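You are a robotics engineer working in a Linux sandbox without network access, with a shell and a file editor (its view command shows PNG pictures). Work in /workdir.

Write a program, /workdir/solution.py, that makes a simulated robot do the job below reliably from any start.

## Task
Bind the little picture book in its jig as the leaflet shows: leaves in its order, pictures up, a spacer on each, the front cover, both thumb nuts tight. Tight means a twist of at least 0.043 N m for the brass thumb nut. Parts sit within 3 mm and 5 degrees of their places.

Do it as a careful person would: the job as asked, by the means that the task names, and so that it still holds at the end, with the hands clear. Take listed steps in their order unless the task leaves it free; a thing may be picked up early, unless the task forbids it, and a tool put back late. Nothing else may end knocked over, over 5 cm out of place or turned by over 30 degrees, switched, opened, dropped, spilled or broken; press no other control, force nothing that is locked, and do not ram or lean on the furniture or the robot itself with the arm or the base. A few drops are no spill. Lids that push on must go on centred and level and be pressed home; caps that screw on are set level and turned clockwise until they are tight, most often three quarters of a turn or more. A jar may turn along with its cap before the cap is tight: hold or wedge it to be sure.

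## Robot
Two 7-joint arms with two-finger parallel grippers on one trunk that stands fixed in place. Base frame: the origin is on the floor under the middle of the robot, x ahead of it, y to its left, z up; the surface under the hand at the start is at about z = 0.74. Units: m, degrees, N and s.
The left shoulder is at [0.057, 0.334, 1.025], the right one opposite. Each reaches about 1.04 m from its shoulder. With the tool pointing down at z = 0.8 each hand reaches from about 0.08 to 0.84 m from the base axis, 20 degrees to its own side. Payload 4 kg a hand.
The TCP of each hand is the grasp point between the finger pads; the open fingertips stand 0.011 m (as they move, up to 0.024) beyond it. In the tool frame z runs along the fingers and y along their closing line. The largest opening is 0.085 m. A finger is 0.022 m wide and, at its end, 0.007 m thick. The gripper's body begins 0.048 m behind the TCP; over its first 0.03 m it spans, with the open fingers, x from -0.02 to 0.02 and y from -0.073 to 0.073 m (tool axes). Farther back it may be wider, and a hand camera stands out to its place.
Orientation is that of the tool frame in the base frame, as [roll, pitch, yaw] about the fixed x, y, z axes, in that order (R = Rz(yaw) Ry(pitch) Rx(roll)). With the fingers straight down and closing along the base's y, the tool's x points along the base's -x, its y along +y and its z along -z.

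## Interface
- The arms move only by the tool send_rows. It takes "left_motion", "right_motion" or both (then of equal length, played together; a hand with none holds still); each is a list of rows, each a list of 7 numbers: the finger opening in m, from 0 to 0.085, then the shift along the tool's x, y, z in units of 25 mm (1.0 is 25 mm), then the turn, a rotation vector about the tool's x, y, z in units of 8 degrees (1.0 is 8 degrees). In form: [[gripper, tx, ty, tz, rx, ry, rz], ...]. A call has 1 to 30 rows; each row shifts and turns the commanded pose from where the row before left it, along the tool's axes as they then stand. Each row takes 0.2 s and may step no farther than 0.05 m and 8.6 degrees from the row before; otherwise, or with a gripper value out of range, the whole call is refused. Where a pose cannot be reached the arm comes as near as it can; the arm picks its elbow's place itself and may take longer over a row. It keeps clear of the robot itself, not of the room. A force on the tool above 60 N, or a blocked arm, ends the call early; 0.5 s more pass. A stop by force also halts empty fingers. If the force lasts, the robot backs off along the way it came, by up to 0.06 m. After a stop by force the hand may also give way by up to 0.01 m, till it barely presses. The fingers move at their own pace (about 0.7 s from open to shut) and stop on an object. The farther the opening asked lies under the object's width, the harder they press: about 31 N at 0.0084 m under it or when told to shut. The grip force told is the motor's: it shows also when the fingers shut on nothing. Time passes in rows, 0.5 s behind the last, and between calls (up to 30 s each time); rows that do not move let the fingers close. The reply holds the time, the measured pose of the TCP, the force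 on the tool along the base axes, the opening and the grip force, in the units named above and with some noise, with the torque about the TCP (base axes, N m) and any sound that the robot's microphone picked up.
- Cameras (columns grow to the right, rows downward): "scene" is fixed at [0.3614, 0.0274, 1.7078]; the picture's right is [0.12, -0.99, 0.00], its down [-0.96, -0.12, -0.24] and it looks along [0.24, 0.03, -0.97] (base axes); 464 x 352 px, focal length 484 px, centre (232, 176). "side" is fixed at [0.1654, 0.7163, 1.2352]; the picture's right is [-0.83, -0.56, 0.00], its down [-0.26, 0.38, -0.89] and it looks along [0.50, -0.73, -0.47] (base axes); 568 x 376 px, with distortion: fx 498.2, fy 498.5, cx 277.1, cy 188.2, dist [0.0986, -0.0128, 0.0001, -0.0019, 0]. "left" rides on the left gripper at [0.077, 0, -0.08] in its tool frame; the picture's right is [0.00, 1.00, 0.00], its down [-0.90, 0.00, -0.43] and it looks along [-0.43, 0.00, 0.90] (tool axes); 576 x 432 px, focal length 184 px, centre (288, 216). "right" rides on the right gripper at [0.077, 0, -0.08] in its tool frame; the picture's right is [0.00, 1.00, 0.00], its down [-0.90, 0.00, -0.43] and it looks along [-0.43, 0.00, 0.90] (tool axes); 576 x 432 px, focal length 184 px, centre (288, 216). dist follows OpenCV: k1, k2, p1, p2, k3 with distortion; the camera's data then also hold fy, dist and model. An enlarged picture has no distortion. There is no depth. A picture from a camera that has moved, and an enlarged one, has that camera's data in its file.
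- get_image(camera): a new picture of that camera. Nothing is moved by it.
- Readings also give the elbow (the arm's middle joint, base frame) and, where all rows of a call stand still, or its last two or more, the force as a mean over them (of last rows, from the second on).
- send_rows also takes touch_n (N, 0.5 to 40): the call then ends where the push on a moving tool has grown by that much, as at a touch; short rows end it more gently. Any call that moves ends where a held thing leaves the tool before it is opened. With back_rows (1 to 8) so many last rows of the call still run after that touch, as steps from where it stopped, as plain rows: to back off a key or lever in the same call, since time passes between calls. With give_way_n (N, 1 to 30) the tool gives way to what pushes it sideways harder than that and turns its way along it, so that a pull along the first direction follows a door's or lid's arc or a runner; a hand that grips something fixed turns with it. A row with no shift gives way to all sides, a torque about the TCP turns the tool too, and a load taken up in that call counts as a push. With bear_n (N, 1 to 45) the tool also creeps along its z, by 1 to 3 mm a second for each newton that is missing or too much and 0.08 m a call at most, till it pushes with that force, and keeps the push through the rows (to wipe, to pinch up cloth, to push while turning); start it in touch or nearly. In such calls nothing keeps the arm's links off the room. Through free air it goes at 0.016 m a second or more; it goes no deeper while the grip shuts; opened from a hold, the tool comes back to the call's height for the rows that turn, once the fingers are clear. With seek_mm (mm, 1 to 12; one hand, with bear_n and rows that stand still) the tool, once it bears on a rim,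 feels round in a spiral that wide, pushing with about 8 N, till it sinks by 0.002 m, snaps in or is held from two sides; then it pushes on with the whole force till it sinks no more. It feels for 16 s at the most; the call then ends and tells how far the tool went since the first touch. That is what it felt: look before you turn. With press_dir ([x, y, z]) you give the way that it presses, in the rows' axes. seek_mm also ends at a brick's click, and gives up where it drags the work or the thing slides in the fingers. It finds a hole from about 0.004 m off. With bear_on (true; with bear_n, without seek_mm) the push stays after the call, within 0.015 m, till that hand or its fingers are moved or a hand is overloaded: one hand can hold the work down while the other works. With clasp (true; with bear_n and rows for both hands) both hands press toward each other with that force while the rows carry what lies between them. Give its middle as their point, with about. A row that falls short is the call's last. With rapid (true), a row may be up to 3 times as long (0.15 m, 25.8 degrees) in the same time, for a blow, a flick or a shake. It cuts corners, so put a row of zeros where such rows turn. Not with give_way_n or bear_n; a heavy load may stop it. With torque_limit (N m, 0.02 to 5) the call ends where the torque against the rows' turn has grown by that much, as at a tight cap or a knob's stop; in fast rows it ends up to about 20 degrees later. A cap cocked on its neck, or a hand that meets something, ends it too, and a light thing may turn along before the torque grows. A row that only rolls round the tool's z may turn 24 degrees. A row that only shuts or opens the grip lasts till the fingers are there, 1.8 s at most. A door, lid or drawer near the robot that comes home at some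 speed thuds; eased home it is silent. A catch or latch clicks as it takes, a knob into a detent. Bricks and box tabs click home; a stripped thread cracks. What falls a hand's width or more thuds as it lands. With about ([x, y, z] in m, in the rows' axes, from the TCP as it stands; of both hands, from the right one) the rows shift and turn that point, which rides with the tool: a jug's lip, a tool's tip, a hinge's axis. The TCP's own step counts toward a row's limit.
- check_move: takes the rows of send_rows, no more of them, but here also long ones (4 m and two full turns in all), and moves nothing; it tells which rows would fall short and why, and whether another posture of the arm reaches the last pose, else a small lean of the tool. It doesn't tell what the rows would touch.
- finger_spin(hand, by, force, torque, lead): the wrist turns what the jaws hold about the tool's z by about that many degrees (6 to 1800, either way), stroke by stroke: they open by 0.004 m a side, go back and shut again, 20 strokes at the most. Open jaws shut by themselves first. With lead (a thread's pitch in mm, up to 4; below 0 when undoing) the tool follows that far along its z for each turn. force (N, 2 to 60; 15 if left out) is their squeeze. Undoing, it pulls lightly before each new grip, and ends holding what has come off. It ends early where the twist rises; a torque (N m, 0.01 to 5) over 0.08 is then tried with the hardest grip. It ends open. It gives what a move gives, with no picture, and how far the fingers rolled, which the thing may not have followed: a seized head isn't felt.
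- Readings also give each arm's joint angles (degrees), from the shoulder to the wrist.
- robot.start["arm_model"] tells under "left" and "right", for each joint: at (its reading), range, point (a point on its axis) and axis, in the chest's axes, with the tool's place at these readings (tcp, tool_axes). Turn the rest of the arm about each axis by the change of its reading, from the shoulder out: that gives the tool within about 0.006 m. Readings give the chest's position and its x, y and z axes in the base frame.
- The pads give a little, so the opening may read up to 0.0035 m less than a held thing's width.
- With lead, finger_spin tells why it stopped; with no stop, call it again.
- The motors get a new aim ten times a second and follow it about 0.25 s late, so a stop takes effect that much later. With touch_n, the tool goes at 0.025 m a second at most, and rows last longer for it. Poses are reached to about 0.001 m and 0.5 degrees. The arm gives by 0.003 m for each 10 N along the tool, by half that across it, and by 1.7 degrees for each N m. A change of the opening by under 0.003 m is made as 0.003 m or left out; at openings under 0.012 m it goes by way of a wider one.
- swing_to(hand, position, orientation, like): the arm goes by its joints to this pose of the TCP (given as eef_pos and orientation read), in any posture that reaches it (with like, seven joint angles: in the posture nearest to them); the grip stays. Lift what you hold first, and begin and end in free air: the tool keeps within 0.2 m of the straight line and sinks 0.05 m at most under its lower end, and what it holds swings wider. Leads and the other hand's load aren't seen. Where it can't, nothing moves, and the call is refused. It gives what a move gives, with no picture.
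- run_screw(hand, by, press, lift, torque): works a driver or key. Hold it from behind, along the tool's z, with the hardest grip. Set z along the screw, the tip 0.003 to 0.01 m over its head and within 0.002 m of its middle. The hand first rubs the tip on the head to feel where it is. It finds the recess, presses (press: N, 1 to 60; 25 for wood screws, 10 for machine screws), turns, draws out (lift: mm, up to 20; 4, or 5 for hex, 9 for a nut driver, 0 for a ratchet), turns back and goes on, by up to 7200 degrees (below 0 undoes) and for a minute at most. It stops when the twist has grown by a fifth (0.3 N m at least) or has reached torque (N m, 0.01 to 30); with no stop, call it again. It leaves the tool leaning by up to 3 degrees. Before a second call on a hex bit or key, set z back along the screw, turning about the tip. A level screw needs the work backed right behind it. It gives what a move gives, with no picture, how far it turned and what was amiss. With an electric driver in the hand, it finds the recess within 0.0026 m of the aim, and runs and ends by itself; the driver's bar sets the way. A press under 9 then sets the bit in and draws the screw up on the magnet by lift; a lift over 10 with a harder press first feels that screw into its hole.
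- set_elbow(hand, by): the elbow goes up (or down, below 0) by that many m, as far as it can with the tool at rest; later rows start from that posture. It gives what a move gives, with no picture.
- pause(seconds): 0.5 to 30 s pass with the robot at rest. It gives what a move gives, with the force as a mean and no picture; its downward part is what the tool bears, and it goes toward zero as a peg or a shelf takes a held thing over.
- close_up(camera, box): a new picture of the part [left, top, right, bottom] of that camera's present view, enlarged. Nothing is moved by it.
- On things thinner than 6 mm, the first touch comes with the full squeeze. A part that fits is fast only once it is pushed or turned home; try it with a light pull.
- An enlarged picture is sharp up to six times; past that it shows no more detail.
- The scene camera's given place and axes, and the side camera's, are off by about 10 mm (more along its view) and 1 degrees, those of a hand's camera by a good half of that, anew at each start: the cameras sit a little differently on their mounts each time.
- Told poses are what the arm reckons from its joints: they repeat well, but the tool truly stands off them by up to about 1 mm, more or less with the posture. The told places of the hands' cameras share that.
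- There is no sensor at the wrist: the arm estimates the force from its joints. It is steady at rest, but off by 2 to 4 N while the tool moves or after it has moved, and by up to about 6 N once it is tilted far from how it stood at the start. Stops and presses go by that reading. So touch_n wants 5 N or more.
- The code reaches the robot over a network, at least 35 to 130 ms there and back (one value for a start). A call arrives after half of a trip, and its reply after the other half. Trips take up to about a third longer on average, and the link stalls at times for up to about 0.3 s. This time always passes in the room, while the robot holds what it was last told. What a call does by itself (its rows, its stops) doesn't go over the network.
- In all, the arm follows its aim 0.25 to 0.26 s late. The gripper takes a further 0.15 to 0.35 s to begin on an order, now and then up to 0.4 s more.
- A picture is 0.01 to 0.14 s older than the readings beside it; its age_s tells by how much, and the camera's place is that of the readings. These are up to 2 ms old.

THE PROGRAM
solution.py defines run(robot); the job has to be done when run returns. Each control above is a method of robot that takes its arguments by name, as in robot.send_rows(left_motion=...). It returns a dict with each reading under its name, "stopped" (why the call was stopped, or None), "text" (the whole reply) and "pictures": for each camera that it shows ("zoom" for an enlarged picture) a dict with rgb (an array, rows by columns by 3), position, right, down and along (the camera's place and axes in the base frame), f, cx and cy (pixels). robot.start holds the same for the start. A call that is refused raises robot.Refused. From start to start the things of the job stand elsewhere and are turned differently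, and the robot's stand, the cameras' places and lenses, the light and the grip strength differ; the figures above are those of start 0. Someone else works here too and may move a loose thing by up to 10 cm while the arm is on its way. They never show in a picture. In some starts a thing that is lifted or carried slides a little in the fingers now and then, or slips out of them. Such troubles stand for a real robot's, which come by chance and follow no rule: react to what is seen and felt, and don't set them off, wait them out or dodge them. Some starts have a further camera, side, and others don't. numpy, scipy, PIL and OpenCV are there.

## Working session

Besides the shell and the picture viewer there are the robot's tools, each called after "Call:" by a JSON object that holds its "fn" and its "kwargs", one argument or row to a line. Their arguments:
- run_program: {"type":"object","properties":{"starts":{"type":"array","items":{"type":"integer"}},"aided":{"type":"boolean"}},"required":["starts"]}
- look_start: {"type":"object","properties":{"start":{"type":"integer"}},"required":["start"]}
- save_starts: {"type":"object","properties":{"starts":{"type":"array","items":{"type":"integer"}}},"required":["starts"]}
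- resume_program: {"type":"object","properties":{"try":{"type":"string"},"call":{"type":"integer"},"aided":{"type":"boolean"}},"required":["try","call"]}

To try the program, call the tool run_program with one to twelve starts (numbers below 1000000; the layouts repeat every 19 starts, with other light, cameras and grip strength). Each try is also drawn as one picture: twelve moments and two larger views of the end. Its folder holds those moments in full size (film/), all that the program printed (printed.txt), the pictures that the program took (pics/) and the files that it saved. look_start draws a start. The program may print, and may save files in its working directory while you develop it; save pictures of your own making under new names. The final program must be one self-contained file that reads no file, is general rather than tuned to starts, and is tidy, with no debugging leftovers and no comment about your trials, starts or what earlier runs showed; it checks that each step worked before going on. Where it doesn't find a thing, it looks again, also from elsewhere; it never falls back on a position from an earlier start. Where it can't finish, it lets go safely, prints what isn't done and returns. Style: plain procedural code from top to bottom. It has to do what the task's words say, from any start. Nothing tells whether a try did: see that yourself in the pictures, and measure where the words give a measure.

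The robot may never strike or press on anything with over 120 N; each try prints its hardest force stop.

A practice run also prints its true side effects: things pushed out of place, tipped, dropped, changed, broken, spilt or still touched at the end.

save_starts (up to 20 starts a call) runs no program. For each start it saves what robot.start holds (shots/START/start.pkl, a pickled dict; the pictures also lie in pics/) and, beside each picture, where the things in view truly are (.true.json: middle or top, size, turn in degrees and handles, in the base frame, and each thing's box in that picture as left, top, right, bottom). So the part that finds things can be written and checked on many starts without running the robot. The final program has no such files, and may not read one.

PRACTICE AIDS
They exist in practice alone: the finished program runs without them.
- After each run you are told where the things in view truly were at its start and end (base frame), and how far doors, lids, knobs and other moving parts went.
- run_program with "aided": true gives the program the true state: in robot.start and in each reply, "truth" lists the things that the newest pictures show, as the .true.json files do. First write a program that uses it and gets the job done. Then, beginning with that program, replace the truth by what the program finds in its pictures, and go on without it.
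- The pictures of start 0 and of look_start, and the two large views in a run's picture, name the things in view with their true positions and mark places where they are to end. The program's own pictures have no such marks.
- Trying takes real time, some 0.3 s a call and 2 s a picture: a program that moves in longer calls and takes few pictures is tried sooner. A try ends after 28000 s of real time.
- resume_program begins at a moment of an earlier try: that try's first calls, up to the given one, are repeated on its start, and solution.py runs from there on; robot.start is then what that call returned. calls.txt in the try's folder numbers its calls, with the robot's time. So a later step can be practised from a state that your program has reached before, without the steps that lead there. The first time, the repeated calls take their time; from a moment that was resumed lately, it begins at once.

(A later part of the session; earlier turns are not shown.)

```bash
cd /workdir && cat src/p2.py
```

```text
# ---------------------------------------------------------------- pictures

def camera_pose(picture):
    u, _, v = np.linalg.svd(np.stack([picture["right"], picture["down"], picture["along"]], 1))
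    return pose(u @ v, picture["position"])


def pixels(lens, points):
    """Where points in the camera's frame fall in its picture."""
    depth = np.maximum(points[..., 2:], 0.001)
    return lens.centre + lens.f * points[..., :2] / depth


def sample(image, uv):
    flat = np.asarray(uv, np.float32).reshape(-1, uv.shape[-2], 2)
    values = cv2.remap(image, flat[..., 0], flat[..., 1], cv2.INTER_LINEAR, borderMode=cv2.BORDER_REPLICATE)
    return values.reshape(uv.shape[:-1] + (3,))


def tint(rgb):
    log = np.log(rgb + 6.0)
    return log - log.mean(-1, keepdims=True)


def tint_distance(rgb, wanted, spread=(0.85, 1.4)):
    """How unlike a colour is to the wanted tint, which shade makes deeper and glare paler."""
    seen, wanted = tint(rgb), np.asarray(wanted)
    strength = np.clip(seen @ wanted / (wanted @ wanted + 1e-9), *spread)
    return norm(seen - strength[..., None] * wanted, axis=-1)


def white_balance(rgb):
    colours = cv2.blur(rgb.astype(np.float32), (5, 5)).reshape(-1, 3)
    colours = colours[(colours.max(1) < 250) & (norm(tint(colours), axis=1) < 0.25)]
    white = np.median(colours[colours.mean(1) >= np.percentile(colours.mean(1), 85)], 0)
    return white.mean() / white


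def gripper_boxes(hand, T):
    """Boxes around the fingers, their links and the palm, as (pose, corner, corner) in mm."""
    half, tip = opening(hand) / MM / 2, fingertip(opening(hand))
    boxes = [(T, (-38, -45, -120), (32, 45, -47))]
    for s in (-1, 1):
        for x, y0, y1, z0, z1 in ((12.5, half - 1, half + 9, tip - 40, tip + 1),
                                  (10, half + 5, half + 22, tip - 48, tip - 12),
                                  (20, half + 2, half + 33, -50, tip - 36),
                                  (20, half / 2, half + 33, -60, tip - 52)):
            boxes.append((T, (-x, min(s * y0, s * y1), z0), (x, max(s * y0, s * y1), z1)))
    return boxes


def look(hand, points=None):
    """A picture from a hand's camera, enlarged around these points."""
    lens = S.lens[hand]
    centre, half = lens.size / 2, lens.size / 2
    if points is not None:
        uv = pixels(lens, apply(inv(tool(hand) @ S.mount[hand] @ S.correction[hand]), points))
        low, high = np.clip(uv.min(0), 0, lens.size), np.clip(uv.max(0), 0, lens.size)
        half = lens.size / 2 * np.clip(((high - low) / lens.size).max(), 1 / 6, 1)
        centre = np.clip((low + high) / 2, half, lens.size - half)
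    box = [int(round(v)) for v in (*(centre - half), *(centre + half))]
    picture = S.robot.close_up(camera=hand, box=box)["pictures"]["zoom"]
    told = camera_pose(picture)
    hand_pose = told @ inv(S.mount[hand])
    image = cv2.GaussianBlur((picture["rgb"] * lens.gain).astype(np.float32), (0, 0), 0.7)
    blockers = gripper_boxes(hand, hand_pose)
    if S.leaflet is not None:
        blockers.append((S.leaflet, (-220, -5, -8), (220, 345, -1)))
    return SimpleNamespace(image=image, f=picture["f"], centre=np.array([picture["cx"], picture["cy"]]) - 0.5,
                           told=told, camera=told @ S.correction[hand], tool=hand_pose, blockers=blockers)


def visible(view, points):
    """Which points lie inside the picture with no blocker in front of them."""
    local = apply(inv(view.camera), points)
    uv = pixels(view, local)
    seen = (local[:, 2] > 0.02) & (uv > 3).all(1) & (uv < np.array(view.image.shape[1::-1]) - 4).all(1)
    for T, low, high in view.blockers:
        eye = apply(inv(T), view.camera[:3, 3]) / MM
        ray = apply(inv(T), points) / MM - eye + 1e-9
        a, b = (low - eye) / ray, (high - eye) / ray
        seen &= np.minimum(a, b).max(1) > np.minimum(np.maximum(a, b).min(1), 1)
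    return seen


def rectify(view, points):
    """The picture's colours at a grid of points, and where they can be seen."""
    seen = visible(view, points[::3, ::3].reshape(-1, 3)).reshape(points[::3, ::3].shape[:2])
    seen = seen.repeat(3, 0).repeat(3, 1)[:points.shape[0], :points.shape[1]]
    return sample(view.image, pixels(view, apply(inv(view.camera), points))), seen


# ---------------------------------------------------------------- outlines of the parts
# An outline is an array of rows: point, direction along the edge, direction out of the material.

def edge(a, b, out):
    a, b = np.array(a, float), np.array(b, float)
    length = norm(b - a)
    s = np.linspace(1 / length, 1 - 1 / length, max(2, int(length / 2)))[:, None]
    return np.hstack([a + s * (b - a), np.tile([*(b - a) / length, *out], (len(s), 1))])


def block_edges(x0, x1, y, low, high, eye):
    """Silhouette of a block's near end, far end and sides: the lower edge where a wall faces the eye."""
    walls = (((x1, -y), (x1, y), (1, 0)), ((x0, -y), (x0, y), (-1, 0)),
             ((x0, y), (x1, y), (0, 1)), ((x0, -y), (x1, -y), (0, -1)))
    edges = []
    for a, b, out in walls:
        z = low if np.dot(eye[:2] - a, out) > 0 else high
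        edges.append(edge((*a, z), (*b, z), (*out, 0)))
    return edges


def print_edges(x0, x1, y, z, eye):
    return [e * [1, 1, 1, 1, 1, 1, -1, -1, 1] for e in block_edges(x0, x1, y, z, z, eye)]


def hole_edges(thickness, eye):
    """The rims of what shows through the two holes."""
    radial, edges = circle(28), []
    for y in (-HOLE_Y, HOLE_Y):
        rim = (0, y, 0) + HOLE_R * radial
        rim[:, 2] = np.where(((eye - rim) * radial).sum(1) < 0, 0, thickness)
        other = rim + (eye - rim) * ((thickness - 2 * rim[:, 2]) / (eye[2] - rim[:, 2]))[:, None]
        through = norm(other[:, :2] - (0, y), axis=1) < HOLE_R
        edges.append(np.hstack([rim, np.cross((0, 0, 1), radial), -radial])[through])
    return edges


def turned_edges(rings, eye):
    """Silhouette of a turned shape, given as rings of (radius, height)."""
    points = np.vstack([r * circle(36) + (0, 0, z) for r, z in rings])
    centre = points.mean(0)
    sight, *across = np.linalg.svd((centre - eye)[None])[2]
    flat = (points - eye) @ np.transpose(across) / ((points - eye) @ sight)[:, None]
    hull = points[cv2.convexHull(np.float32(flat * 1000), returnPoints=False).ravel()]
    rows = []
    for a, b in zip(hull, np.roll(hull, -1, 0)):
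        out = np.cross(b - a, a - eye)
        out *= np.sign(out @ (a - centre)) / norm(out)
        count = max(1, int(norm(b - a) / 0.55))
        rows += [(*(a + (k + 0.5) / count * (b - a)), *(b - a) / norm(b - a), *out) for k in range(count)]
    return np.array(rows)


def outline_of(kind, eye):
    """A thing's outline as seen from the eye, and points that show its own colour."""
    if kind in RINGS:
        return turned_edges(RINGS[kind], eye), grid((-4, 0, 4), (-4, 0, 4), (2, 6))
    if kind == "jig":
        border = [grid(range(-115, 25, 6), (-41, 41), [JIG_TOP]), grid((-119, 25), range(-36, 37, 6), [JIG_TOP])]
        return np.vstack(block_edges(*JIG, JIG_FOOT, JIG_TOP, eye)), np.vstack(border)
    if kind == "spacer":
        edges = block_edges(-SPACER_HALF, SPACER_HALF, HALF, 0, SPACER, eye) + hole_edges(SPACER, eye)
        return np.vstack(edges), grid((-4, 0, 4), range(-12, 13, 4), [SPACER])
    if kind == "back":
        edges = [side[9:-9] for side in block_edges(FAR, NEAR, HALF, 0, COVER, eye)]    # between the corner fences
    elif kind == "cover":
        edges = block_edges(FAR, NEAR, HALF, 0, COVER, eye) + hole_edges(COVER, eye) + print_edges(*LABEL, COVER, eye)
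    else:
        stub = block_edges(STEP + 3, NEAR, HALF, 0, STUB, eye)
        edges = (block_edges(FAR, STEP, HALF, 0, LEAF, eye)[1:] + stub[:1] + stub[2:]
                 + hole_edges(STUB, eye) + print_edges(*PICTURE, LEAF, eye))
    return np.vstack(edges), grid((-16, -8, -4, 0, 4), range(-12, 13, 4), [STUB])


# ---------------------------------------------------------------- fitting outlines to a picture

def find_edges(view, T, kind, reach, loose=False):
    """Look across each visible outline point for where the thing's colour ends; a loose nut may lie on wood.

    Gives rows of: point, picture normal, the edge's place along it, found or not, pixels a metre.
    """
    local = inv(view.camera) @ T
    outline, inside = outline_of(kind, inv(local)[:3, 3] / MM)
    outline = outline[visible(view, apply(T, outline[:, :3] * MM))]
    inside = inside[visible(view, apply(T, inside * MM))]
    if len(outline) < 3 or len(inside) < 3:
        return np.zeros((0, 8))
    points = outline[:, :3] * MM
    uv = pixels(view, apply(local, points))
    along = pixels(view, apply(local, points + 0.2 * MM * outline[:, 3:6])) - uv
    along /= norm(along, axis=1, keepdims=True) + 1e-9
    outward = pixels(view, apply(local, points + 0.2 * MM * outline[:, 6:])) - uv
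    normal = along[:, ::-1] * (1, -1)
    normal *= np.sign((normal * outward).sum(1, keepdims=True))
    scale = view.f / np.median(apply(local, points)[:, 2])
    width = max(2.5, reach * scale)
    steps = np.arange(-int(width) - 4, int(width) + 5.0)
    profile = np.mean([sample(view.image, (uv + k * along)[:, None] + steps[:, None] * normal[:, None])
                       for k in (-1, 0, 1)], 0)
    own = np.median(sample(view.image, pixels(view, apply(local, inside * MM))), 0)
    brass = kind in RINGS
    unlike = tint_distance(profile, TINT["nut"], (0.6, 2.2)) if brass else tint_distance(profile, tint(own))
    if kind == "spacer":
        unlike += 0.6 * np.maximum(0, np.log((profile.mean(-1) + 6) / (own.mean() + 6)) - 0.2)
    apart = np.minimum(unlike + 2 * (brass and loose) * np.maximum(0, tint(profile) @ (0.38, -1, 0)), 0.45)
    rise = (apart[:, 4:] + apart[:, 3:-1] - apart[:, 1:-3] - apart[:, :-4]) / 2
    best = 1 + (rise * np.exp(-0.5 * (steps[2:-2] / width) ** 2))[:, 1:-1].argmax(1)
    each = np.arange(len(best))
    window = profile[each[:, None], best[:, None] + np.arange(-1, 6)]
    change = window[:, -1] - window[:, 0]
    if kind != "spacer":
        change -= 0.9 * np.outer(change @ own, own) / (own @ own + 1e-9)
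    weight = np.maximum(0, (np.diff(window, axis=1) * change[:, None]).sum(2)) ** 2 + 1e-9
    place = (normal * uv).sum(1) + steps[best + 2] + weight @ np.arange(-2.5, 3) / weight.sum(1)
    right_colour = unlike[each, best] < 0.2 if brass else tint_distance(own, TINT[kind], (0.5, 3)) < 0.16
    found = (rise[each, best] > 0.06) & right_colour
    return np.column_stack([points, normal, place, found, np.full(len(best), scale)])


def misfit(view, T, edges):
    """Distance in metres from each model point to the edge found for it."""
    uv = pixels(view, apply(inv(view.camera) @ T, edges[:, :3]))
    return ((uv * edges[:, 3:5]).sum(1) - edges[:, 5]) / edges[:, 7]


def fit(kind, guess, slack, views, widest=6, least=0.35, loose=False):
    """Fit a thing's pose to pictures.

    slack is how far off the guess may be (three values in mm, three in degrees), widest is the
    first band searched for edges, and least is the share of the outline that has to show.
    """
    def errors(v, edges):
        return np.concatenate([misfit(view, guess @ nudge(v), e) for view, e in zip(views, edges)])

    slack, v = np.array(slack) * np.repeat([MM, np.pi / 180], 3), np.zeros(6)
    for reach in np.array(BANDS[BANDS.index(widest):]) * MM:
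        edges = [find_edges(view, guess @ nudge(v), kind, reach, loose) for view in views]
        used = [e[e[:, 6] > 0] for e in edges]
        if sum(len(e) for e in used) < 15:
            return SimpleNamespace(pose=guess, quality=0.0, edges=np.vstack(used))
        for _ in range(4):
            error = errors(v, used)
            slope = np.stack([errors(v + d, used) - error for d in 1e-5 * np.eye(6)], 1) / 1e-5
            weight = 1 / (1 + (error / max(0.35 * reach, 0.4 * MM)) ** 2) ** 2 / (1.4 * reach) ** 2
            v -= np.linalg.solve(slope.T @ (slope * weight[:, None]) + np.diag(slack ** -2),
                                 slope.T @ (weight * error) + v / slack ** 2)
    T, error, edges = guess @ nudge(v), errors(v, edges), np.vstack(edges)
    matched = (edges[:, 6] > 0) & (abs(error) < np.maximum(0.4 * MM, 1 / edges[:, 7]))
    whole = len(outline_of(kind, (inv(T) @ views[0].camera)[:3, 3] / MM)[0])
    return SimpleNamespace(pose=T, quality=matched.sum() / max(len(edges), least * whole), edges=edges[matched])


def fit_loose(kind, guess, slacks, views, widest):
    """Fit a thing that may lie anyhow; a later slack, or a nut on its side, has to do clearly better."""
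    starts = [(turned_nut(guess) if kind == "nut" else guess, slack) for slack in slacks]
    if kind == "nut":
        starts += [(turned_nut(guess, rot("yz", (90, yaw))), (10, 10, 10, 20, 0.1, 0.1)) for yaw in range(0, 180, 30)]
    results = [fit(kind, *starts[0], views, widest, loose=True)]
    if results[0].quality < 0.9:
        results += [fit(kind, *start, views, widest, loose=True) for start in starts[1:]]
    return max(results, key=lambda result: result.quality + 0.1 * (result is results[0]))


# ---------------------------------------------------------------- finding things

def template(kind, yaw, cell):
    """Weights that favour a thing's colour where it should be and punish it around."""
    low, high = bounds(kind)
    centre = (low + high) / 2
    radius = int((norm(high[:2] - centre[:2]) + 9) / cell)
    u, v = np.meshgrid(*[np.arange(-radius, radius + 1) * cell] * 2, indexing="ij")
    x, y, _ = np.moveaxis(np.stack([u, v, 0 * u], -1) @ rot("z", yaw) + centre, -1, 0)

    def beyond(x0, x1, half):
        return np.maximum(np.maximum(x0 - x, x - x1), abs(y) - half)

    out = np.hypot(x, y) - NUT_R if kind == "nut" else beyond(low[0], high[0], high[1])
    own, other = out < -0.5, (out > 2.5) & (out < 8)
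    if kind == "jig":
        own &= beyond(FAR, NEAR, HALF) > 3
    elif kind == "cover":
        own &= beyond(*LABEL) > 1
        other |= beyond(*LABEL) < -1
    elif kind in LEAVES:
        own &= beyond(*PICTURE) > 0
    return np.float32(own / own.sum() - other / other.sum())


def candidates(view, kind, count, height, cell=1.5):
    """Rough poses of the likeliest things of a kind in a picture, from a top-down map of its colour."""
    xs, ys = np.arange(0.3, 0.95, cell * MM), np.arange(-0.6, 0.6, cell * MM)
    colours, seen = rectify(view, np.stack(np.meshgrid(xs, ys, [height], indexing="ij"), -1)[:, :, 0])
    if kind == "spacer":
        shade = colours.mean(-1) / np.percentile(view.image.mean(-1), 92)
        match = np.exp(-(norm(tint(colours), axis=-1) / 0.16) ** 2) * np.clip((0.55 - shade) / 0.15, 0, 1)
    else:
        spread, tolerance = ((0.45, 2), 0.13) if kind == "nut" else ((0.8, 1.7), 0.08)
        match = np.exp(-(tint_distance(colours, TINT[kind], spread) / tolerance) ** 2)
    if kind == "nut":       # brass is greener than wood
        match *= tint(colours) @ (-0.3, 1, 0) > 0
    match = np.float32(np.where(seen, match, 0.3))
    yaws = [0] if kind == "nut" else range(0, 360 if kind in LEAVES + ("cover",) else 180, 6)
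    score, turn = np.full(match.shape, -1.0), np.zeros(match.shape)
    for yaw in yaws:
        value = cv2.filter2D(match, -1, template(kind, yaw, cell))
        turn[value > score] = yaw
        score = np.maximum(score, value)
    rough = []
    for _ in range(count):
        i, j = np.unravel_index(score.argmax(), score.shape)
        if score[i, j] < 0.3:
            break
        cv2.circle(score, (int(j), int(i)), int(min(bounds(kind)[1, :2]) * 1.8 / cell), -1.0, -1)
        centre = bounds(kind).mean(0) * MM
        top = JIG_TOP if kind == "jig" else bounds(kind)[1, 2]
        for flip in (0, 180) if kind in LEAVES + ("cover",) else (0,):
            rough.append(pose(rot("z", turn[i, j] + flip), (xs[i], ys[j], height)) @ shift(-centre[0], 0, -top * MM))
    return rough


def spot(hand, kind, count=1, lift=0.0, least=0.62):
    """The things of a kind that this hand's camera makes out from where it is, best first."""
    height = {"jig": TABLE + 0.018, "nut": TABLE + 0.009}.get(kind, REST + 0.002) + lift
    slacks = {"jig": [(20, 20, 15, 1, 1, 10)], "nut": [(20, 20, 2, 0.1, 0.1, 0.1), (40, 40, 40, 0.1, 0.1, 0.1)]}
    slacks = slacks.get(kind, [(20, 20, 15, 1, 1, 10), (30, 30, 30, 20, 20, 10)])
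    found = []
    for guess in candidates(look(hand), kind, count + 3, height):
        places = [middle(kind, result.pose) for result in found]
        if len(places) >= count and all(norm(middle(kind, guess) - place) > 0.02 for place in places):
            break
        view = look(hand, corners(kind, guess, 16))
        result = fit_loose(kind, guess, slacks, [view], widest=12 if kind == "jig" else 6)
        if result.quality > least and -0.015 < middle(kind, result.pose)[2] - TABLE < 0.075:
            found.append(result)
    distinct = []
    for result in sorted(found, key=lambda result: -result.quality):
        if all(norm(middle(kind, result.pose) - middle(kind, T)) > 0.01 for T in distinct):
            distinct.append(result.pose)
    return distinct


def vantage(point, aside=0.0, height=0.11):
    """The nearer hand, and a pose from which its camera looks down on a point."""
    hand = min(HANDS, key=lambda hand: norm(point - S.shoulder[hand]))
    bearing = np.degrees(np.arctan2(*(point - S.shoulder[hand])[1::-1]))
    for back, lean in product((0.06, 0.1, 0.15, 0.2, 0.3), range(0, 33, 8)):
        T = pose(downward(bearing, lean), point + rot("z", bearing) @ (-back, aside, height))
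        if possible(hand, T):
            return hand, T
    raise Setback("no camera can be brought there")


def visit(hand, T):
    """Bring an open, empty hand to a pose and let it settle for a picture."""
    use(hand)
    S.jaw[hand] = 0.085
    far = norm((T - S.aim[hand])[:3, 3]) > 0.2
    travel(hand, T, TABLE + 0.17 if far else CLEAR)
    follow(hand, [S.aim[hand]])
    return hand


def sightings(kind, near=None, count=1, lifts=(0.0,), least=0.62):
    """Things of a kind as they show around a place, then from one lookout after another."""
    lookouts = [] if near is None else [vantage(np.r_[near[:2], TABLE], aside, 0.16) for aside in (0, 0.08, -0.08)]
    for hand, heading, x, y in (("right", 180, 0.58, -0.05), ("left", 0, 0.58, 0.15), ("right", 180, 0.64, -0.25),
                                ("right", 150, 0.50, -0.15), ("left", -30, 0.50, 0.30), ("left", 0, 0.62, 0.05)):
        lookouts.append((hand, pose(downward(heading), (x, y, TABLE + 0.24))))
    for (hand, lookout), lift in product(lookouts, lifts):
        found = spot(visit(hand, lookout), kind, count, lift, least)
        yield from found if near is None else sorted(found, key=lambda T: norm(middle(kind, T) - near))


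def search(kind, near=None):
    for T in sightings(kind, near):
        return T
    raise Setback(f"the {NAMES[kind]} is nowhere to be seen")


def examine(kind, T):
    """The pose of a part that may lie anyhow, from three close views; None if they do not bear it out."""
    point, views = middle(kind, T), []
    slack, least = ((15, 15, 15, 0.1, 0.1, 0.1), 0.5) if kind == "nut" else ((15, 15, 15, 12, 12, 8), 0.4)
    for aside in (0, 0.06, -0.06):
        views.append(look(visit(*vantage(point, aside)), corners(kind, T, 20)))
        views[-1].blockers += posts()
        result = fit_loose(kind, T, [slack], views, widest=9)
        T = result.pose if result.quality > 0.4 else T
    if result.quality < least:
        return None
    T = shift(z=max(0.0, TABLE - corners(kind, T)[:, 2].min())) @ T
    return open_end(T) if kind == "nut" else T


def open_end(T):
    """Of the two poses that fit a nut's outline, the one whose open end shows the sharp edge of the bore."""
    ends, scores = [T, turned_nut(T, T[:3, :3] @ rot("x", 180))], []
    rings = np.arange(0.5, 5)[:, None, None] * circle(24) * MM
    for end in ends:
        view = look(visit(*vantage(middle("nut", T) - end[:3, 2] * (0.08, 0.08, 0))), corners("nut", T, 10))
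        local = inv(view.camera) @ end
        brightness = np.log(6 + sample(view.image, pixels(view, apply(local, rings))).mean(-1))
        facing = max(0.0, local[:3, 2] @ local[:3, 3] / norm(local[:3, 3]) - 0.15)
        scores.append(facing * (np.diff(brightness, 2, axis=0).std() - 0.18))
    return ends[np.argmax(scores)]


def fastened():
    """The poses of the nuts that are screwed on."""
    return [S.jig @ shift(0, y * MM, (STACK + COVER) * MM) for y in S.nuts]


def posts():
    """Boxes around the posts and the nuts on them."""
    return ([(S.jig, (-3, y - 3, 0), (3, y + 3, POST_TOP)) for y in (-HOLE_Y, HOLE_Y)]
            + [(T, *bounds("nut")) for T in fastened()])


def post_tip(y):
    return pose(p=apply(S.jig, (0, y * MM, POST_TOP * MM)))


def find_tip(hand, tip):
    """The exact place of a post's tip, which shows as a plain disc; the book has some play in the jig."""
    view = look(hand, corners("nut", tip, 10))
    ring, places = circle(24), grid(*[np.arange(-2.5, 2.51, 0.1)] * 2, [0])
    core, inside, outside = (
        np.log(6 + sample(view.image, pixels(view, apply(inv(view.camera) @ tip, (places[:, None] + r * ring) * MM))))
        for r in (0.5, 1.15, 1.7))
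    rim, spots = (np.minimum(norm(colours - core.mean(1, keepdims=True), axis=2) / 0.3, 1).mean(1)
                  for colours in (outside, inside))
    return tip @ shift(*places[np.argmax(rim - spots)] * MM) if np.max(rim - spots) > 0.4 else tip


def measure_jig(hand, *blockers):
    """Bring the jig's pose up to date from a picture; tells whether enough of it showed."""
    view = look(hand, corners("jig", S.jig, 8))
    view.blockers += [(S.jig, (FAR - 2, -HALF - 2, -1), (NEAR + 2, HALF + 2, S.height + 1)), *blockers]
    result = fit("jig", S.jig, (6, 6, 0.6 if blockers else 4, 0.2, 0.2, 3), [view], least=0.3)
    if result.quality > 0.55:
        S.jig = level(result.pose)
    return result.quality > 0.55


def find_jig():
    """Measure the jig afresh, searching for it if it has been moved; tells whether the close view bore it out."""
    if measure_jig(visit(*vantage(middle("jig", S.jig)))):
        return True
    boards = [apply(T, np.mean(rest[0], 0) * MM) for rest, T in S.rests]    # an empty rest looks much like the jig
    for T in map(level, sightings("jig", middle("jig", S.jig), 3)):
        if all(norm((middle("jig", T) - board)[:2]) > 0.05 for board in boards):
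            S.jig = T if T[:3, 0] @ S.jig[:3, 0] > 0 else end_for_end("jig", T)
            return measure_jig(visit(*vantage(middle("jig", S.jig))))
    return False


def orient_jig():
    """Tell the jig's ends apart: the posts break the plain colour of the back cover."""
    if not find_jig():
        raise Setback("the jig cannot be made out from close by")
    view = look(vantage(middle("jig", S.jig))[0], corners("jig", S.jig, 8))
    feet = np.array([grid(range(-4, 5), y + np.arange(-4, 5), [0]) for y in (-HOLE_Y, HOLE_Y)]) * MM
    ends = [S.jig, end_for_end("jig", S.jig)]
    marks = [np.log(6 + sample(view.image, pixels(view, apply(inv(view.camera) @ T, feet)))).std(1).mean()
             for T in ends]
    if max(marks) < 3 * min(marks):
        raise Setback("the posts cannot be made out")
    S.jig = ends[np.argmax(marks)]


def calibrate(hand, kind, T):
    """Find how a hand's camera really sits, from views of one part as the hand turns over it."""
    def errors(v):
        for view, _ in shots:
            view.camera = view.told @ nudge(v[:6])
        seen = [misfit(view, T @ nudge(v[6:]), edges) / MM for view, edges in shots]
        return np.concatenate(seen + [v[:6] / np.repeat([0.006, 0.01], 3)])

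    use(hand)
    centre = middle(kind, T)
    toward = (S.shoulder[hand] - centre) * (1, 1, 0)
    over = centre + toward * max(0.03, norm(toward) - 0.62) / norm(toward)
    shots, v, scatter = [], np.zeros(12), np.inf
    for turn, lean, height in ((0, 0, 0.17), (0, 22, 0.11), (55, -18, 0.12), (115, 0, 0.11), (0, 0, 0.09),
                               (-55, -18, 0.12), (-115, 0, 0.11)):
        goal = pose(downward(MID_HEADING[hand] + turn, lean), over + (0, 0, height))
        if not possible(hand, goal):
            continue
        travel(hand, goal)
        follow(hand, [S.aim[hand]])
        view = look(hand, corners(kind, T @ nudge(v[6:]), 18))
        result = fit(kind, T @ nudge(v[6:]), (15, 15, 10, 2, 2, 5), [view], widest=12)
        if result.quality > 0.7:
            shots.append((view, result.edges))
            solution = least_squares(errors, v, x_scale=0.001)
            v, scatter = solution.x, np.std(solution.fun)
            S.correction[hand] = nudge(v[:6])
    if len(shots) < 5 or scatter > 0.7:
        S.correction[hand] = np.eye(4)
        raise Setback(f"the {hand} camera's views of the {NAMES[kind]} disagree")


def leaflet_behind(jig):
    """The face of the leaflet that leans behind the jig: x across it, y up it, z out of it."""
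    foot = middle("jig", jig)
    return pose(rot("y", 38) @ np.array([[0, 0, -1], [-1, 0, 0], [0, 1, 0]]), (foot[0] + 0.07, foot[1], TABLE))


def read_leaflet():
    """The order of the leaves: each is drawn in full colour only in the step that adds it."""
    us, vs = np.arange(-0.36, 0.3, MM), np.arange(0.10, 0.36, MM)
    face = apply(S.leaflet, np.stack(np.meshgrid(us, vs, [0], indexing="ij"), -1)[:, :, 0])
    for hand, aside, back in (("left", 0.03, 0.13), ("right", -0.03, 0.13), ("left", 0.08, 0.18)):
        use(hand)
        travel(hand, pose(downward(0, 38), S.leaflet[:3, 3] + (-back, aside, 0.33)), TABLE + 0.17)
        colours, seen = rectify(look(hand, face[::50, ::37].reshape(-1, 3)), face)
        places = {}
        for colour in LEAVES:
            match = np.exp(-(tint_distance(colours, TINT[colour], (0.9, 3)) / 0.1) ** 2) * seen
            mass = cv2.GaussianBlur(np.float32(match), (0, 0), 14)
            i, j = np.unravel_index(mass.argmax(), mass.shape)
            peak = mass[i, j]
            cv2.circle(mass, (int(j), int(i)), 50, 0.0, -1)
            if peak > 0.05 and peak > 1.4 * mass.max():
                places[colour] = (i, j)
        if len(places) == len(LEAVES):
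            S.leaflet = S.leaflet @ shift(np.mean([us[i] for i, _ in places.values()]) + 0.041)
            top = max(j for _, j in places.values())
            return sorted(places, key=lambda colour: (round((top - places[colour][1]) / 95), places[colour][0]))
    raise Setback("the leaflet cannot be read")


def set_up(robot):
    S.robot, S.reading, S.leaflet, S.held = robot, robot.start, None, None
    S.top, S.height, S.nuts, S.misses = ("back", -COVER), 0.0, [], 0
    S.aim, S.jaw, S.lens, S.mount, S.correction, S.shoulder = {}, {}, {}, {}, {}, {}
    chest = pose(np.transpose(robot.start["chest axes"]), robot.start["chest position"])
    for hand in HANDS:
        picture = robot.start["pictures"][hand]
        arm = robot.start["arm_model"][hand]
        S.aim[hand], S.jaw[hand] = tool(hand), 0.085
        S.lens[hand] = SimpleNamespace(f=picture["f"], centre=np.array([picture["cx"], picture["cy"]]),
                                       size=np.array(picture["rgb"].shape[1::-1]), gain=white_balance(picture["rgb"]))
        S.mount[hand], S.correction[hand] = inv(tool(hand)) @ camera_pose(picture), np.eye(4)
        S.shoulder[hand] = apply(chest, arm["point"][1])
        S.hand_length = norm(np.subtract(arm["tcp"], arm["point"][5]))
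```

```bash
cd /workdir && cat src/p1.py; cat src/dbg.py; cat off.py; cat res.sh
```

```text
"""Bind the picture book in its jig, guided by the two hand cameras.

Poses are 4 x 4 matrices in metres; the sizes of the parts are in millimetres.
A flat part's frame lies on its underside midway between its holes, with x toward
the punched end. The jig's frame is that of a leaf lying on the back cover.
A nut's frame lies in the middle of its open end.
"""
from functools import lru_cache
from itertools import product
from types import SimpleNamespace

import cv2
import numpy as np
from numpy.linalg import inv, norm
from scipy.optimize import least_squares
from scipy.spatial.transform import Rotation

MM = 0.001
TABLE = 0.74
REST = TABLE + 0.014
HANDS = ("left", "right")
SIDE = {"left": 1, "right": -1}
MID_HEADING = {"left": -50, "right": 50}    # camera direction at the middle of the last joint's range
FOLDED, REACH = 0.28, 0.728                 # shoulder to wrist, with the elbow short of its two ends
CLEAR = TABLE + 0.062                       # just above the posts and nuts

LEAVES = ("blue", "pink", "green", "yellow")
NAMES = {"jig": "jig", "spacer": "spacer", "cover": "front cover", "back": "back cover", "nut": "thumb nut",
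         **{colour: colour + " leaf" for colour in LEAVES}}
NEAR, FAR, STEP, HALF = 11.0, -105.0, -12.0, 28.0
HOLE_Y, HOLE_R = 20.0, 3.25
STUB, LEAF, SPACER, COVER = 2.0, 4.5, 2.2, 4.0
SPACER_HALF = 10.5
STACK = len(LEAVES) * LEAF
PICTURE = (-97.3, -21.0, 22.6)
LABEL = (-92.4, -30.0, 13.1)
JIG = (-122.7, 28.7, 44.8)
JIG_TOP, JIG_FOOT = -4.0, -17.0
POST_R, POST_TOP = 2.5, 29.3
NUT_R, NUT_H = 6.8, 12.0
PITCH, THREAD = 0.8, 4.8                    # a nut's travel in one turn, and from the tip down to the cover
SEATED = 2.5                                # the most that a nut on the cover can seem to be above it
TIGHT = 0.08                                # N m, well over what the job asks
STROKE = 96                                 # degrees that a leaning hand turns a nut at a time
OVERRUN = 0.5                               # how far past the end of the thread it goes on turning
PAD = 11.0                                  # half the width of a finger
ROOM = 370                                  # the table is free this far to either side of the jig
LEANS = (-25, 45)                           # how far the hand can lean with its fingertips on the table
GAP = 0.007                                 # how much wider than a flat part the fingers open
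BANDS = (12, 9, 6, 4, 2.5, 1.5, 0.8, 0.6)   # the ever narrower bands that a fit searches for edges

# A nut's shape as rings of (radius, height). From steeply above, its side mirrors the book and only its crown shows.
RINGS = {"nut": ((NUT_R, 0), (NUT_R, NUT_H - 1), (NUT_R - 1, NUT_H)), "crown": ((6.95, NUT_H - 1), (5.95, NUT_H))}

# The board and the ridges that a waiting part lies on, as boxes in its frame.
SPACER_REST = [((-16, -26, -14), (16, 26, -8)), ((-5, -14, -8), (5, 14, 0))]
LEAF_REST = [((-98, -24, -14), (-2, 24, -8)), ((-87, -17, -8), (-77, 17, 0)), ((-23, -17, -8), (-13, 17, 0))]

# Log chromaticity of each material against the white table.
TINT = {
    "blue": (-0.30, 0.02, 0.28), "pink": (0.16, -0.15, -0.01), "green": (-0.09, 0.20, -0.11),
    "yellow": (0.29, 0.18, -0.47), "cover": (0.45, -0.05, -0.40), "back": (0.45, -0.05, -0.40),
    "jig": (0.24, 0.04, -0.28), "nut": (0.40, 0.19, -0.59), "spacer": (0.0, 0.0, 0.0),
}

S = SimpleNamespace()


class Setback(Exception):
    """A step did not work as planned."""


# ---------------------------------------------------------------- geometry

def pose(R=np.eye(3), p=(0, 0, 0)):
    T = np.eye(4)
    T[:3, :3], T[:3, 3] = R, p
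    return T


def shift(x=0.0, y=0.0, z=0.0):
    return pose(p=(x, y, z))


def rot(axis, degrees):
    return Rotation.from_euler(axis, degrees, degrees=True).as_matrix()


def nudge(v):
    return pose(Rotation.from_rotvec(v[3:]).as_matrix(), v[:3])


def apply(T, points):
    return np.asarray(points, float) @ T[:3, :3].T + T[:3, 3]


def grid(xs, ys, zs):
    return np.array(list(product(xs, ys, zs)), float)


def circle(count):
    angles = (np.arange(count) + 0.5) * 2 * np.pi / count
    return np.stack([np.cos(angles), np.sin(angles), 0 * angles], 1)


def yaw_of(T):
    return np.degrees(np.arctan2(T[1, 0], T[0, 0]))


def slant(T):
    return np.degrees(np.arccos(np.clip(T[2, 2], -1, 1)))


def level(T):
    return pose(rot("z", yaw_of(T)), T[:3, 3])


def downward(heading, lean=0.0):
    """Fingers down, the camera toward heading, the wrist leaning away from the camera."""
    return rot("z", heading) @ rot("y", -lean) @ rot("x", 180)


def heading_of(hand, T):
    heading = np.degrees(np.arctan2(T[0, 1], -T[1, 1]))
    return MID_HEADING[hand] + (heading - MID_HEADING[hand] + 180) % 360 - 180


def fingertip(opening):
    """How far the fingertips stand beyond the TCP at this opening, in mm."""
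    return np.sqrt(57.15 ** 2 - (opening / MM / 2 - 5.4) ** 2) - 32.7


def fingertips(T, opening):
    half = opening / MM / 2
    return apply(T, grid((-PAD, PAD), (-half, half), [fingertip(opening)]) * MM)


def bounds(kind):
    """The box around a part, in mm."""
    if kind == "jig":
        return np.array([[JIG[0], -JIG[2], JIG_FOOT], [JIG[1], JIG[2], POST_TOP]])
    if kind == "nut":
        return np.array([[-NUT_R, -NUT_R, 0], [NUT_R, NUT_R, NUT_H]])
    if kind == "spacer":
        return np.array([[-SPACER_HALF, -HALF, 0], [SPACER_HALF, HALF, SPACER]])
    return np.array([[FAR, -HALF, 0], [NEAR, HALF, LEAF if kind in LEAVES else COVER]])


def corners(kind, T, margin=0.0):
    return apply(T, grid(*(bounds(kind) + [[-margin], [margin]]).T) * MM)


def middle(kind, T):
    return corners(kind, T).mean(0)


def end_for_end(kind, T):
    return T @ pose(rot("z", 180), (bounds(kind)[:, 0].sum() * MM, 0, 0))


def both_ways(kind, T):
    """The poses that come to the same for a flat part."""
    return [T, end_for_end(kind, T)] if kind == "spacer" else [T]


def turned_nut(T, R=np.eye(3)):
    """The pose of a nut with the same middle, upright or turned as given."""
    return pose(R, middle("nut", T)) @ shift(z=-NUT_H / 2 * MM)


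# ---------------------------------------------------------------- moving

def tool(hand):
    R = Rotation.from_euler("xyz", S.reading[hand + "_orientation"], degrees=True).as_matrix()
    return pose(R, S.reading[hand + "_eef_pos"])


def opening(hand):
    return S.reading[hand + "_grip_width"]


def stretch(hand, T):
    return norm(apply(T, (0, 0, -S.hand_length)) - S.shoulder[hand])


def drawn_in(hand, T):
    """This pose, drawn toward the shoulder if the arm is too short for it."""
    arm = apply(T, (0, 0, -S.hand_length)) - S.shoulder[hand]
    share = np.sqrt((REACH + 0.002) ** 2 - arm[2] ** 2) / norm(arm[:2])
    return shift(*arm[:2] * min(0.0, share - 1)) @ T


def path(hand, start, goal, step):
    """Poses along a straight line, turning the way round that the last joint allows."""
    h0, h1 = heading_of(hand, start), heading_of(hand, goal)
    R0 = rot("z", -h0) @ start[:3, :3]
    turn = Rotation.from_matrix(rot("z", -h1) @ goal[:3, :3] @ R0.T).as_rotvec()
    way = goal[:3, 3] - start[:3, 3]
    count = int(np.ceil(max(norm(way) / step, (abs(h1 - h0) + np.degrees(norm(turn))) / 8, 1)))
    return [pose(rot("z", h0 + s * (h1 - h0)) @ Rotation.from_rotvec(s * turn).as_matrix() @ R0,
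                 start[:3, 3] + s * way) for s in np.arange(1, count + 1) / count]


def follow(hand, poses, **options):
    """Send the hand through these poses; gives the reason if it stopped early."""
    for first in range(0, len(poses), 30):
        chain = [S.aim[hand]] + poses[first:first + 30]
        rows = []
        for a, b in zip(chain, chain[1:]):
            d = inv(a) @ b
            turn = Rotation.from_matrix(d[:3, :3]).as_rotvec(degrees=True)
            rows.append([float(v) for v in (S.jaw[hand], *(d[:3, 3] / 0.025), *(turn / 8))])
        try:
            S.reading = S.robot.send_rows(**{hand + "_motion": rows}, **options)
        except S.robot.Refused as refusal:
            raise Setback(f"a move of the {hand} hand was refused: {refusal}") from None
        now, goal = tool(hand), chain[-1]
        off = inv(goal) @ now
        near = norm(off[:3, 3]) < 0.003 and Rotation.from_matrix(off[:3, :3]).magnitude() < 0.03
        if S.reading["stopped"] or not near:
            S.aim[hand] = now
        else:
            S.aim[hand] = goal @ nudge(0.1 * np.r_[off[:3, 3], Rotation.from_matrix(off[:3, :3]).as_rotvec()])
        if S.reading["stopped"]:
            return S.reading["stopped"]
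    return None


def ease(hand, goal):
    """Stop pressing toward a goal that the hand was kept from."""
    S.aim[hand] = goal
    follow(hand, [tool(hand)])


def move(hand, goal, step=0.027):
    """Go to a pose through free air."""
    goal = drawn_in(hand, goal)
    for _ in range(3):
        stopped = follow(hand, [drawn_in(hand, T) for T in path(hand, S.aim[hand], goal, step)])
        if stopped:
            raise Setback(f"the {hand} hand was stopped: {stopped}")
        if norm((S.aim[hand] - goal)[:3, 3]) < 0.001 and np.abs(S.aim[hand] - goal).max() < 0.02:
            return
        if norm(S.reading[hand + "_ft_force"]) > 12:
            ease(hand, goal)
            raise Setback(f"something is in the {hand} hand's way")
    raise Setback(f"the {hand} hand falls short of its aim")


def creep(hand, goal, step=0.003, touch=6):
    """Go slowly toward a pose until something is felt; gives how far short it ended."""
    stopped = follow(hand, path(hand, S.aim[hand], goal, step), touch_n=touch)
    short = norm(tool(hand)[:3, 3] - goal[:3, 3])
    if 0.002 < short < 0.02 and not stopped:    # the touch came too late to end the move
        ease(hand, goal)
    return short


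def set_jaw(hand, width):
    S.jaw[hand] = float(np.clip(width, 0, 0.085))
    follow(hand, [S.aim[hand]] * 2)


def raised(hand, T, height):
    """This pose, lifted if need be till the fingertips and their load are at that height."""
    points = fingertips(T, 0.03)
    if S.held and S.held.hand == hand:
        points = np.vstack([points, corners(S.held.kind, T @ S.held.pose)])
    return shift(z=max(0.0, height - points[:, 2].min())) @ T


def travel(hand, goal, height=CLEAR):
    """Up to a safe height, across, and down to the goal."""
    for stop in (raised(hand, S.aim[hand], height), raised(hand, goal, height), goal):
        if np.abs(stop - S.aim[hand]).max() > 0.002:
            move(hand, stop)


def steer(hand, goal, lead_in):
    """Come down on a pose from a little above; gives the aim that makes up for the joints' friction."""
    move(hand, shift(z=lead_in) @ goal)
    move(hand, goal, 0.003)
    return pose(p=goal[:3, 3] - tool(hand)[:3, 3]) @ S.aim[hand]


def parking(hand):
    return pose(downward(MID_HEADING[hand]), (0.36, 0.40 * SIDE[hand], TABLE + 0.27))


def park(hand):
    if norm(S.aim[hand][:3, 3] - parking(hand)[:3, 3]) > 0.01:
        travel(hand, parking(hand), TABLE + 0.17)


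def use(hand):
    """Make room for this hand by parking the other."""
    park(HANDS[1 - HANDS.index(hand)])


def possible(hand, T):
    """Is this pose within the arm's reach and clear of the table and the leaflet?"""
    bulk = apply(T, np.vstack([grid((60, 100), (-20, 20), (-62, -100)), grid([95], (-50, 50), [-130]),
                               grid((-55, 20), (-30, 30), [-60]), grid([0], (-73, 73), [-30])]) * MM)
    across, _, above = apply(inv(S.leaflet), bulk).T
    return (FOLDED < stretch(hand, T) < REACH and abs(heading_of(hand, T) - MID_HEADING[hand]) < 150
            and bulk[:, 2].min() > TABLE + 0.03 and not np.any((abs(across) < 0.225) & (above < 0.012)))


def strain(hand, stops):
    """How awkward these poses are for an arm; infinite if one cannot be taken."""
    if not all(stretch(hand, T) < REACH for T in stops) or not all(possible(hand, T) for T in stops):
        return np.inf
    longest = max(stretch(hand, T) for T in stops)
    twist = max(abs(heading_of(hand, T) - MID_HEADING[hand]) for T in stops)
    return twist / 60 + 30 * max(longest, 0.9 - longest) + 600 * max(0.0, longest - 0.705)


def ranked(options):
    """The options whose cost, their first item, is finite, cheapest first."""
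    return sorted((option for option in options if np.isfinite(option[0])), key=lambda option: option[0])


def unfold(hand):
    """Park an arm with its elbow out and every joint far from its ends."""
    goal = parking(hand)
    angles = Rotation.from_matrix(goal[:3, :3]).as_euler("xyz", degrees=True)
    try:
        S.reading = S.robot.swing_to(hand=hand, position=goal[:3, 3].tolist(), orientation=angles.tolist(),
                                     like=[-60, 25, -70, 105, 25, 70, 0])
    except S.robot.Refused:
        travel(hand, goal, TABLE + 0.2)
    S.aim[hand] = tool(hand)



# ======== debugging tail
import pickle, time, os, builtins
np.set_printoptions(precision=2,suppress=True,linewidth=200)
def _show(W): return '(%.1f %.1f %.1f|%.1f %.1f %.1f)'%(*(W[:3,3]*1e3),*Rotation.from_matrix(W[:3,:3]).as_euler('xyz',degrees=True))
_lf=open('log.txt','w',buffering=1)
def log(*a): builtins.print('%6.1f #%d'%(S.reading['time_s'],S.robot._n if isinstance(S.robot._n,int) else 0),*a,file=_lf)
def print(*a): log('PRINT',*a); builtins.print('#%d'%S.robot._n,*[str(x)[:130] for x in a])
_fit=fit; _cnt=[0]; SAVE=True
def _draw(view,kind,r,txt):
    im=np.clip(view.image,0,255).astype(np.uint8)[:,:,::-1].copy()
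    m=find_edges(view,r.pose,kind,.6*MM)
    if len(m):
        e=misfit(view,r.pose,m); uv=pixels(view,apply(inv(view.camera)@r.pose,m[:,:3]))
        for (u,v),x,g,sc in zip(uv,e,m[:,6],m[:,7]): cv2.circle(im,(int(u*16),int(v*16)),14,(0,255,0) if g and abs(x)<max(.4*MM,1/sc) else (0,0,255),-1,cv2.LINE_AA,4)
    cv2.putText(im,txt,(4,425),0,.45,(0,255,255),1); return im
def _pack(view): return {**{k:v for k,v in vars(view).items() if k not in('image','raw')},'png':cv2.imencode('.jpg',np.clip(view.raw,0,255).astype(np.uint8),[1,97,cv2.IMWRITE_JPEG_SAMPLING_FACTOR,cv2.IMWRITE_JPEG_SAMPLING_FACTOR_444])[1],'gain':S.lens[view.hand].gain}
import sys
def fit(kind,guess,slack,views,*a,**k):
    r=_fit(kind,guess,slack,views,*a,**k); _cnt[0]+=1
    log('fit%03d'%_cnt[0],[n for n in (sys._getframe(i).f_code.co_name for i in (1,2,3,4,5,6)) if n not in('fit','fit_loose','<listcomp>','<genexpr>')][0],kind,'q %.2f n %d'%(r.quality,len(r.edges)),_show(r.pose),'d',_show(inv(guess)@r.pose),*(['jig:',_show(inv(S.jig)@r.pose)] if hasattr(S,'jig') and norm((S.jig-r.pose)[:2,3])<.03 and kind!='jig' else []))
    if SAVE:
        os.makedirs('fits',exist_ok=True); cv2.imwrite('fits/%03d.jpg'%_cnt[0],_draw(views[-1],kind,r,'%s %.2f'%(kind,r.quality)))
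        pickle.dump(([_pack(v) for v in views],kind,guess,slack,a,r.pose),open('fits/%03d.pkl'%_cnt[0],'wb'))
    return r
_look=look; _last=[None]; _cp=camera_pose
def camera_pose(p):
    _last[0]=p['rgb']; return _cp(p)
def look(hand,*a,**k):
    v=_look(hand,*a,**k); v.raw=_last[0]; v.hand=hand; v.n=S.robot._n
    if not a and SAVE: os.makedirs('fits',exist_ok=True); pickle.dump(_pack(v),open('fits/wide%03d.pkl'%v.n,'wb')); log('wide%03d'%v.n)
    return v
def _sound():
    for k,v in S.reading.items():
        if ('sound' in k or 'hear' in k or 'micro' in k) and v: log('SOUND',k,v); builtins.print('#%d SOUND'%S.robot._n,v)
_follow=follow; VERB=True
def follow(hand,poses,**o):
    s=_follow(hand,poses,**o); r=S.reading; _sound()
    if VERB and poses: log('  mv',hand[0],len(poses),_show(tool(hand)),'err',(tool(hand)-poses[-1])[:3,3]*1e3,'F',r[hand+'_ft_force'],'w',r[hand+'_grip_width'],r[hand+'_gripper_force'],o or '',(s or '')[:90])
    return s
def truth(name=''):
    t=S.robot.get_image(camera='scene').get('truth') or []
    return [(x['name'],x['centre'],x['yaw'],x['tilt']) for x in t if name in x['name']]
def save_state(name='state'):
    pickle.dump({k:v for k,v in vars(S).items() if k not in('robot','reading')},open('%s.pkl'%name,'wb')); log('STATE',name)
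def load_state(robot,path):
    vars(S).update(pickle.load(open('/workdir/runs/'+path+'.pkl','rb'))); S.robot=robot; S.reading=robot.start
    for h in HANDS: S.aim[h]=tool(h)
def side(p,r=.05,cam='side'):
    pic=S.robot.get_image(camera=cam); log('   TRUTH',[(x['name'][:10],x['centre'],x['yaw'],x['tilt']) for x in pic.get('truth') or [] if norm(np.subtract(x['centre'],p))<.075])
    pic=pic['pictures'][cam]; q=apply(inv(camera_pose(pic)),p); u,v=pic['cx']+pic['f']*q[0]/q[2],pic['cy']+pic['f']*q[1]/q[2]; w=pic['f']*r/q[2]
    z=S.robot.close_up(camera=cam,box=[int(u-w*1.5),int(v-w),int(u+w*1.5),int(v+w)])['pictures']['zoom']
    _cnt[0]+=1; os.makedirs('fits',exist_ok=True); cv2.imwrite('fits/%03d_side.jpg'%_cnt[0],z['rgb'][:,:,::-1])
def _wrap(name,before=None,after=None):
    f=globals()[name]
    def g(*a,**k):
        if before: before(*a)
        r=f(*a,**k)
        if after: after(r,*a)
        return r
    globals()[name]=g
_step=[0]
def _st(*a): save_state('s%d'%_step[0]); log('STEP',*a); _step[0]+=1
_wrap('add_flat',_st); _wrap('add_nut',_st)
_wrap('let_go',lambda: save_state('e%d'%S.robot._n))
_wrap('plan_flat',None,lambda r,*a: log('PLAN',a[0],r[0],_show(r[2])))
_wrap('take',lambda h,k,T,g,w: log('TAKE',sys._getframe(2).f_code.co_name,k,h,_show(T),'grip',_show(g),'w %.1f'%(w*1e3)))
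_wrap('examine',None,lambda r,*a: log('EXAMINED',a[0],None if r is None else (_show(r),'axis',r[:3,2])))
_wrap('release',lambda h: S.held and log('RELEASE',S.held.kind,_show(tool(h)@S.held.pose),'slant %.0f'%slant(tool(h)@S.held.pose)))
_wrap('coax',lambda k,T,h: log('COAX',k,_show(T)))
_wrap('settle',lambda k,T,l: log('SETTLE',k,_show(inv(S.jig)@T)))
_cpic=[]
def _cpl(r,h):
    _cnt[0]+=1; cv2.imwrite('fits/%03d_cover.png'%_cnt[0],np.clip((np.exp(r[0])-6)*r[1][...,None],0,255).astype(np.uint8)[:,:,::-1])
    if sys._getframe(2).f_code.co_name=='set_nut': _cpic[:]=r; log('COVERPIC',_cnt[0])
    else: log('COVERDIFF',_cnt[0],'%.2f'%np.mean(norm(r[0]-_cpic[0],axis=-1)[_cpic[1]]>.5))
_wrap('cover_picture',None,_cpl)
_wrap('reseat_book',lambda T: log('RESEAT',_show(inv(S.jig)@T)))
_wrap('plan_nut',None,lambda r,*a: log('PLAN nut',r))
_wrap('nut_on_post',lambda *a: None,lambda r,*a: log('NUT gap',None if r is None else '%.2f'%((r[2,3]-S.jig[2,3])/MM-22)))
_sj=set_jaw
def set_jaw(hand,w):
    if 'fingers rolled' in S.reading: log('SPIN',S.reading['fingers rolled'],S.reading['strokes'],S.reading['stopped']); _sound()
    _sj(hand,w)
_wrap('find_tip',None,lambda r,*a: log('TIP',(r-a[1])[:3,3]*1e3,'z %.2f'%(a[1][2,3]*1e3)))
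_wrap('creep',None,lambda r,*a: S.held and S.held.kind=='nut' and log('NUTZ',_show(tool(a[0])@S.held.pose)))
import warnings; warnings.filterwarnings('ignore')
def snap(hand,tag=''):
    v=_look(hand,apply(tool(hand),grid((-.03,.03),(-.03,.03),(0,.04)))); _cnt[0]+=1
    cv2.imwrite('fits/%03d_snap.jpg'%_cnt[0],np.clip(v.image,0,255).astype(np.uint8)[:,:,::-1]); log('SNAP',_cnt[0],tag,truth('nut'))
# offline helpers: load the program's sources and replay saved views
import pickle, json, glob, sys, os
import numpy as np, cv2
from types import SimpleNamespace
exec(''.join(open('/workdir/src/%s.py'%n).read() for n in ('p1','p2','p3')))
np.set_printoptions(precision=2,suppress=True,linewidth=200)
def show(W): return '(%.1f %.1f %.1f|%.1f %.1f %.1f)'%(*(W[:3,3]*1e3),*Rotation.from_matrix(W[:3,:3]).as_euler('xyz',degrees=True))
def unpack(v):
    v=dict(v); rgb=cv2.imdecode(v.pop('png'),1); view=SimpleNamespace(**v); view.raw=rgb
    view.image=cv2.GaussianBlur((rgb*view.gain).astype(np.float32),(0,0),0.7); return view
def loadfit(run,k):
    views,kind,guess,slack,a,res=pickle.load(open('/workdir/runs/%s/fits/%03d.pkl'%(run,k),'rb'))
    return [unpack(v) for v in views],kind,guess,slack,a,res
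def loadwide(run,n): return unpack(pickle.load(open('/workdir/runs/%s/fits/wide%03d.pkl'%(run,n),'rb')))
def loadstate(path): vars(S).update(pickle.load(open('/workdir/runs/'+path+'.pkl','rb')))
def draw(view,kind,T,txt=''):
    im=np.clip(view.image,0,255).astype(np.uint8)[:,:,::-1].copy()
    m=find_edges(view,T,kind,.6*MM)
    if len(m):
        e=misfit(view,T,m); uv=pixels(view,apply(inv(view.camera)@T,m[:,:3]))
        for (u,v),x,g,sc in zip(uv,e,m[:,6],m[:,7]): cv2.circle(im,(int(u*16),int(v*16)),14,(0,255,0) if g and abs(x)<max(.4*MM,1/sc) else (0,0,255),-1,cv2.LINE_AA,4)
    cv2.putText(im,txt,(4,425),0,.45,(0,255,255),1); return im
#!/bin/sh
# res.sh STATE "python statement(s)"
cd /workdir; cat > src/res.py <<EOT

def run(robot):
    load_state(robot,'$1')
    if not hasattr(S,'nuts'): S.nuts=[]
    for T in S.known['nut']: T[2,3]=TABLE
    if S.top[0]=='spacer': S.top=(LEAVES[int(S.top[1]//LEAF)],S.top[1]-STUB)
    def next_part(kind):
        globals()['next_part']=_np; return None
    _np=globals()['next_part']; globals()['next_part']=next_part
    regroup('resumed')
    $2
    for h in HANDS: park(h)
EOT
./mk.sh src/res.py
```

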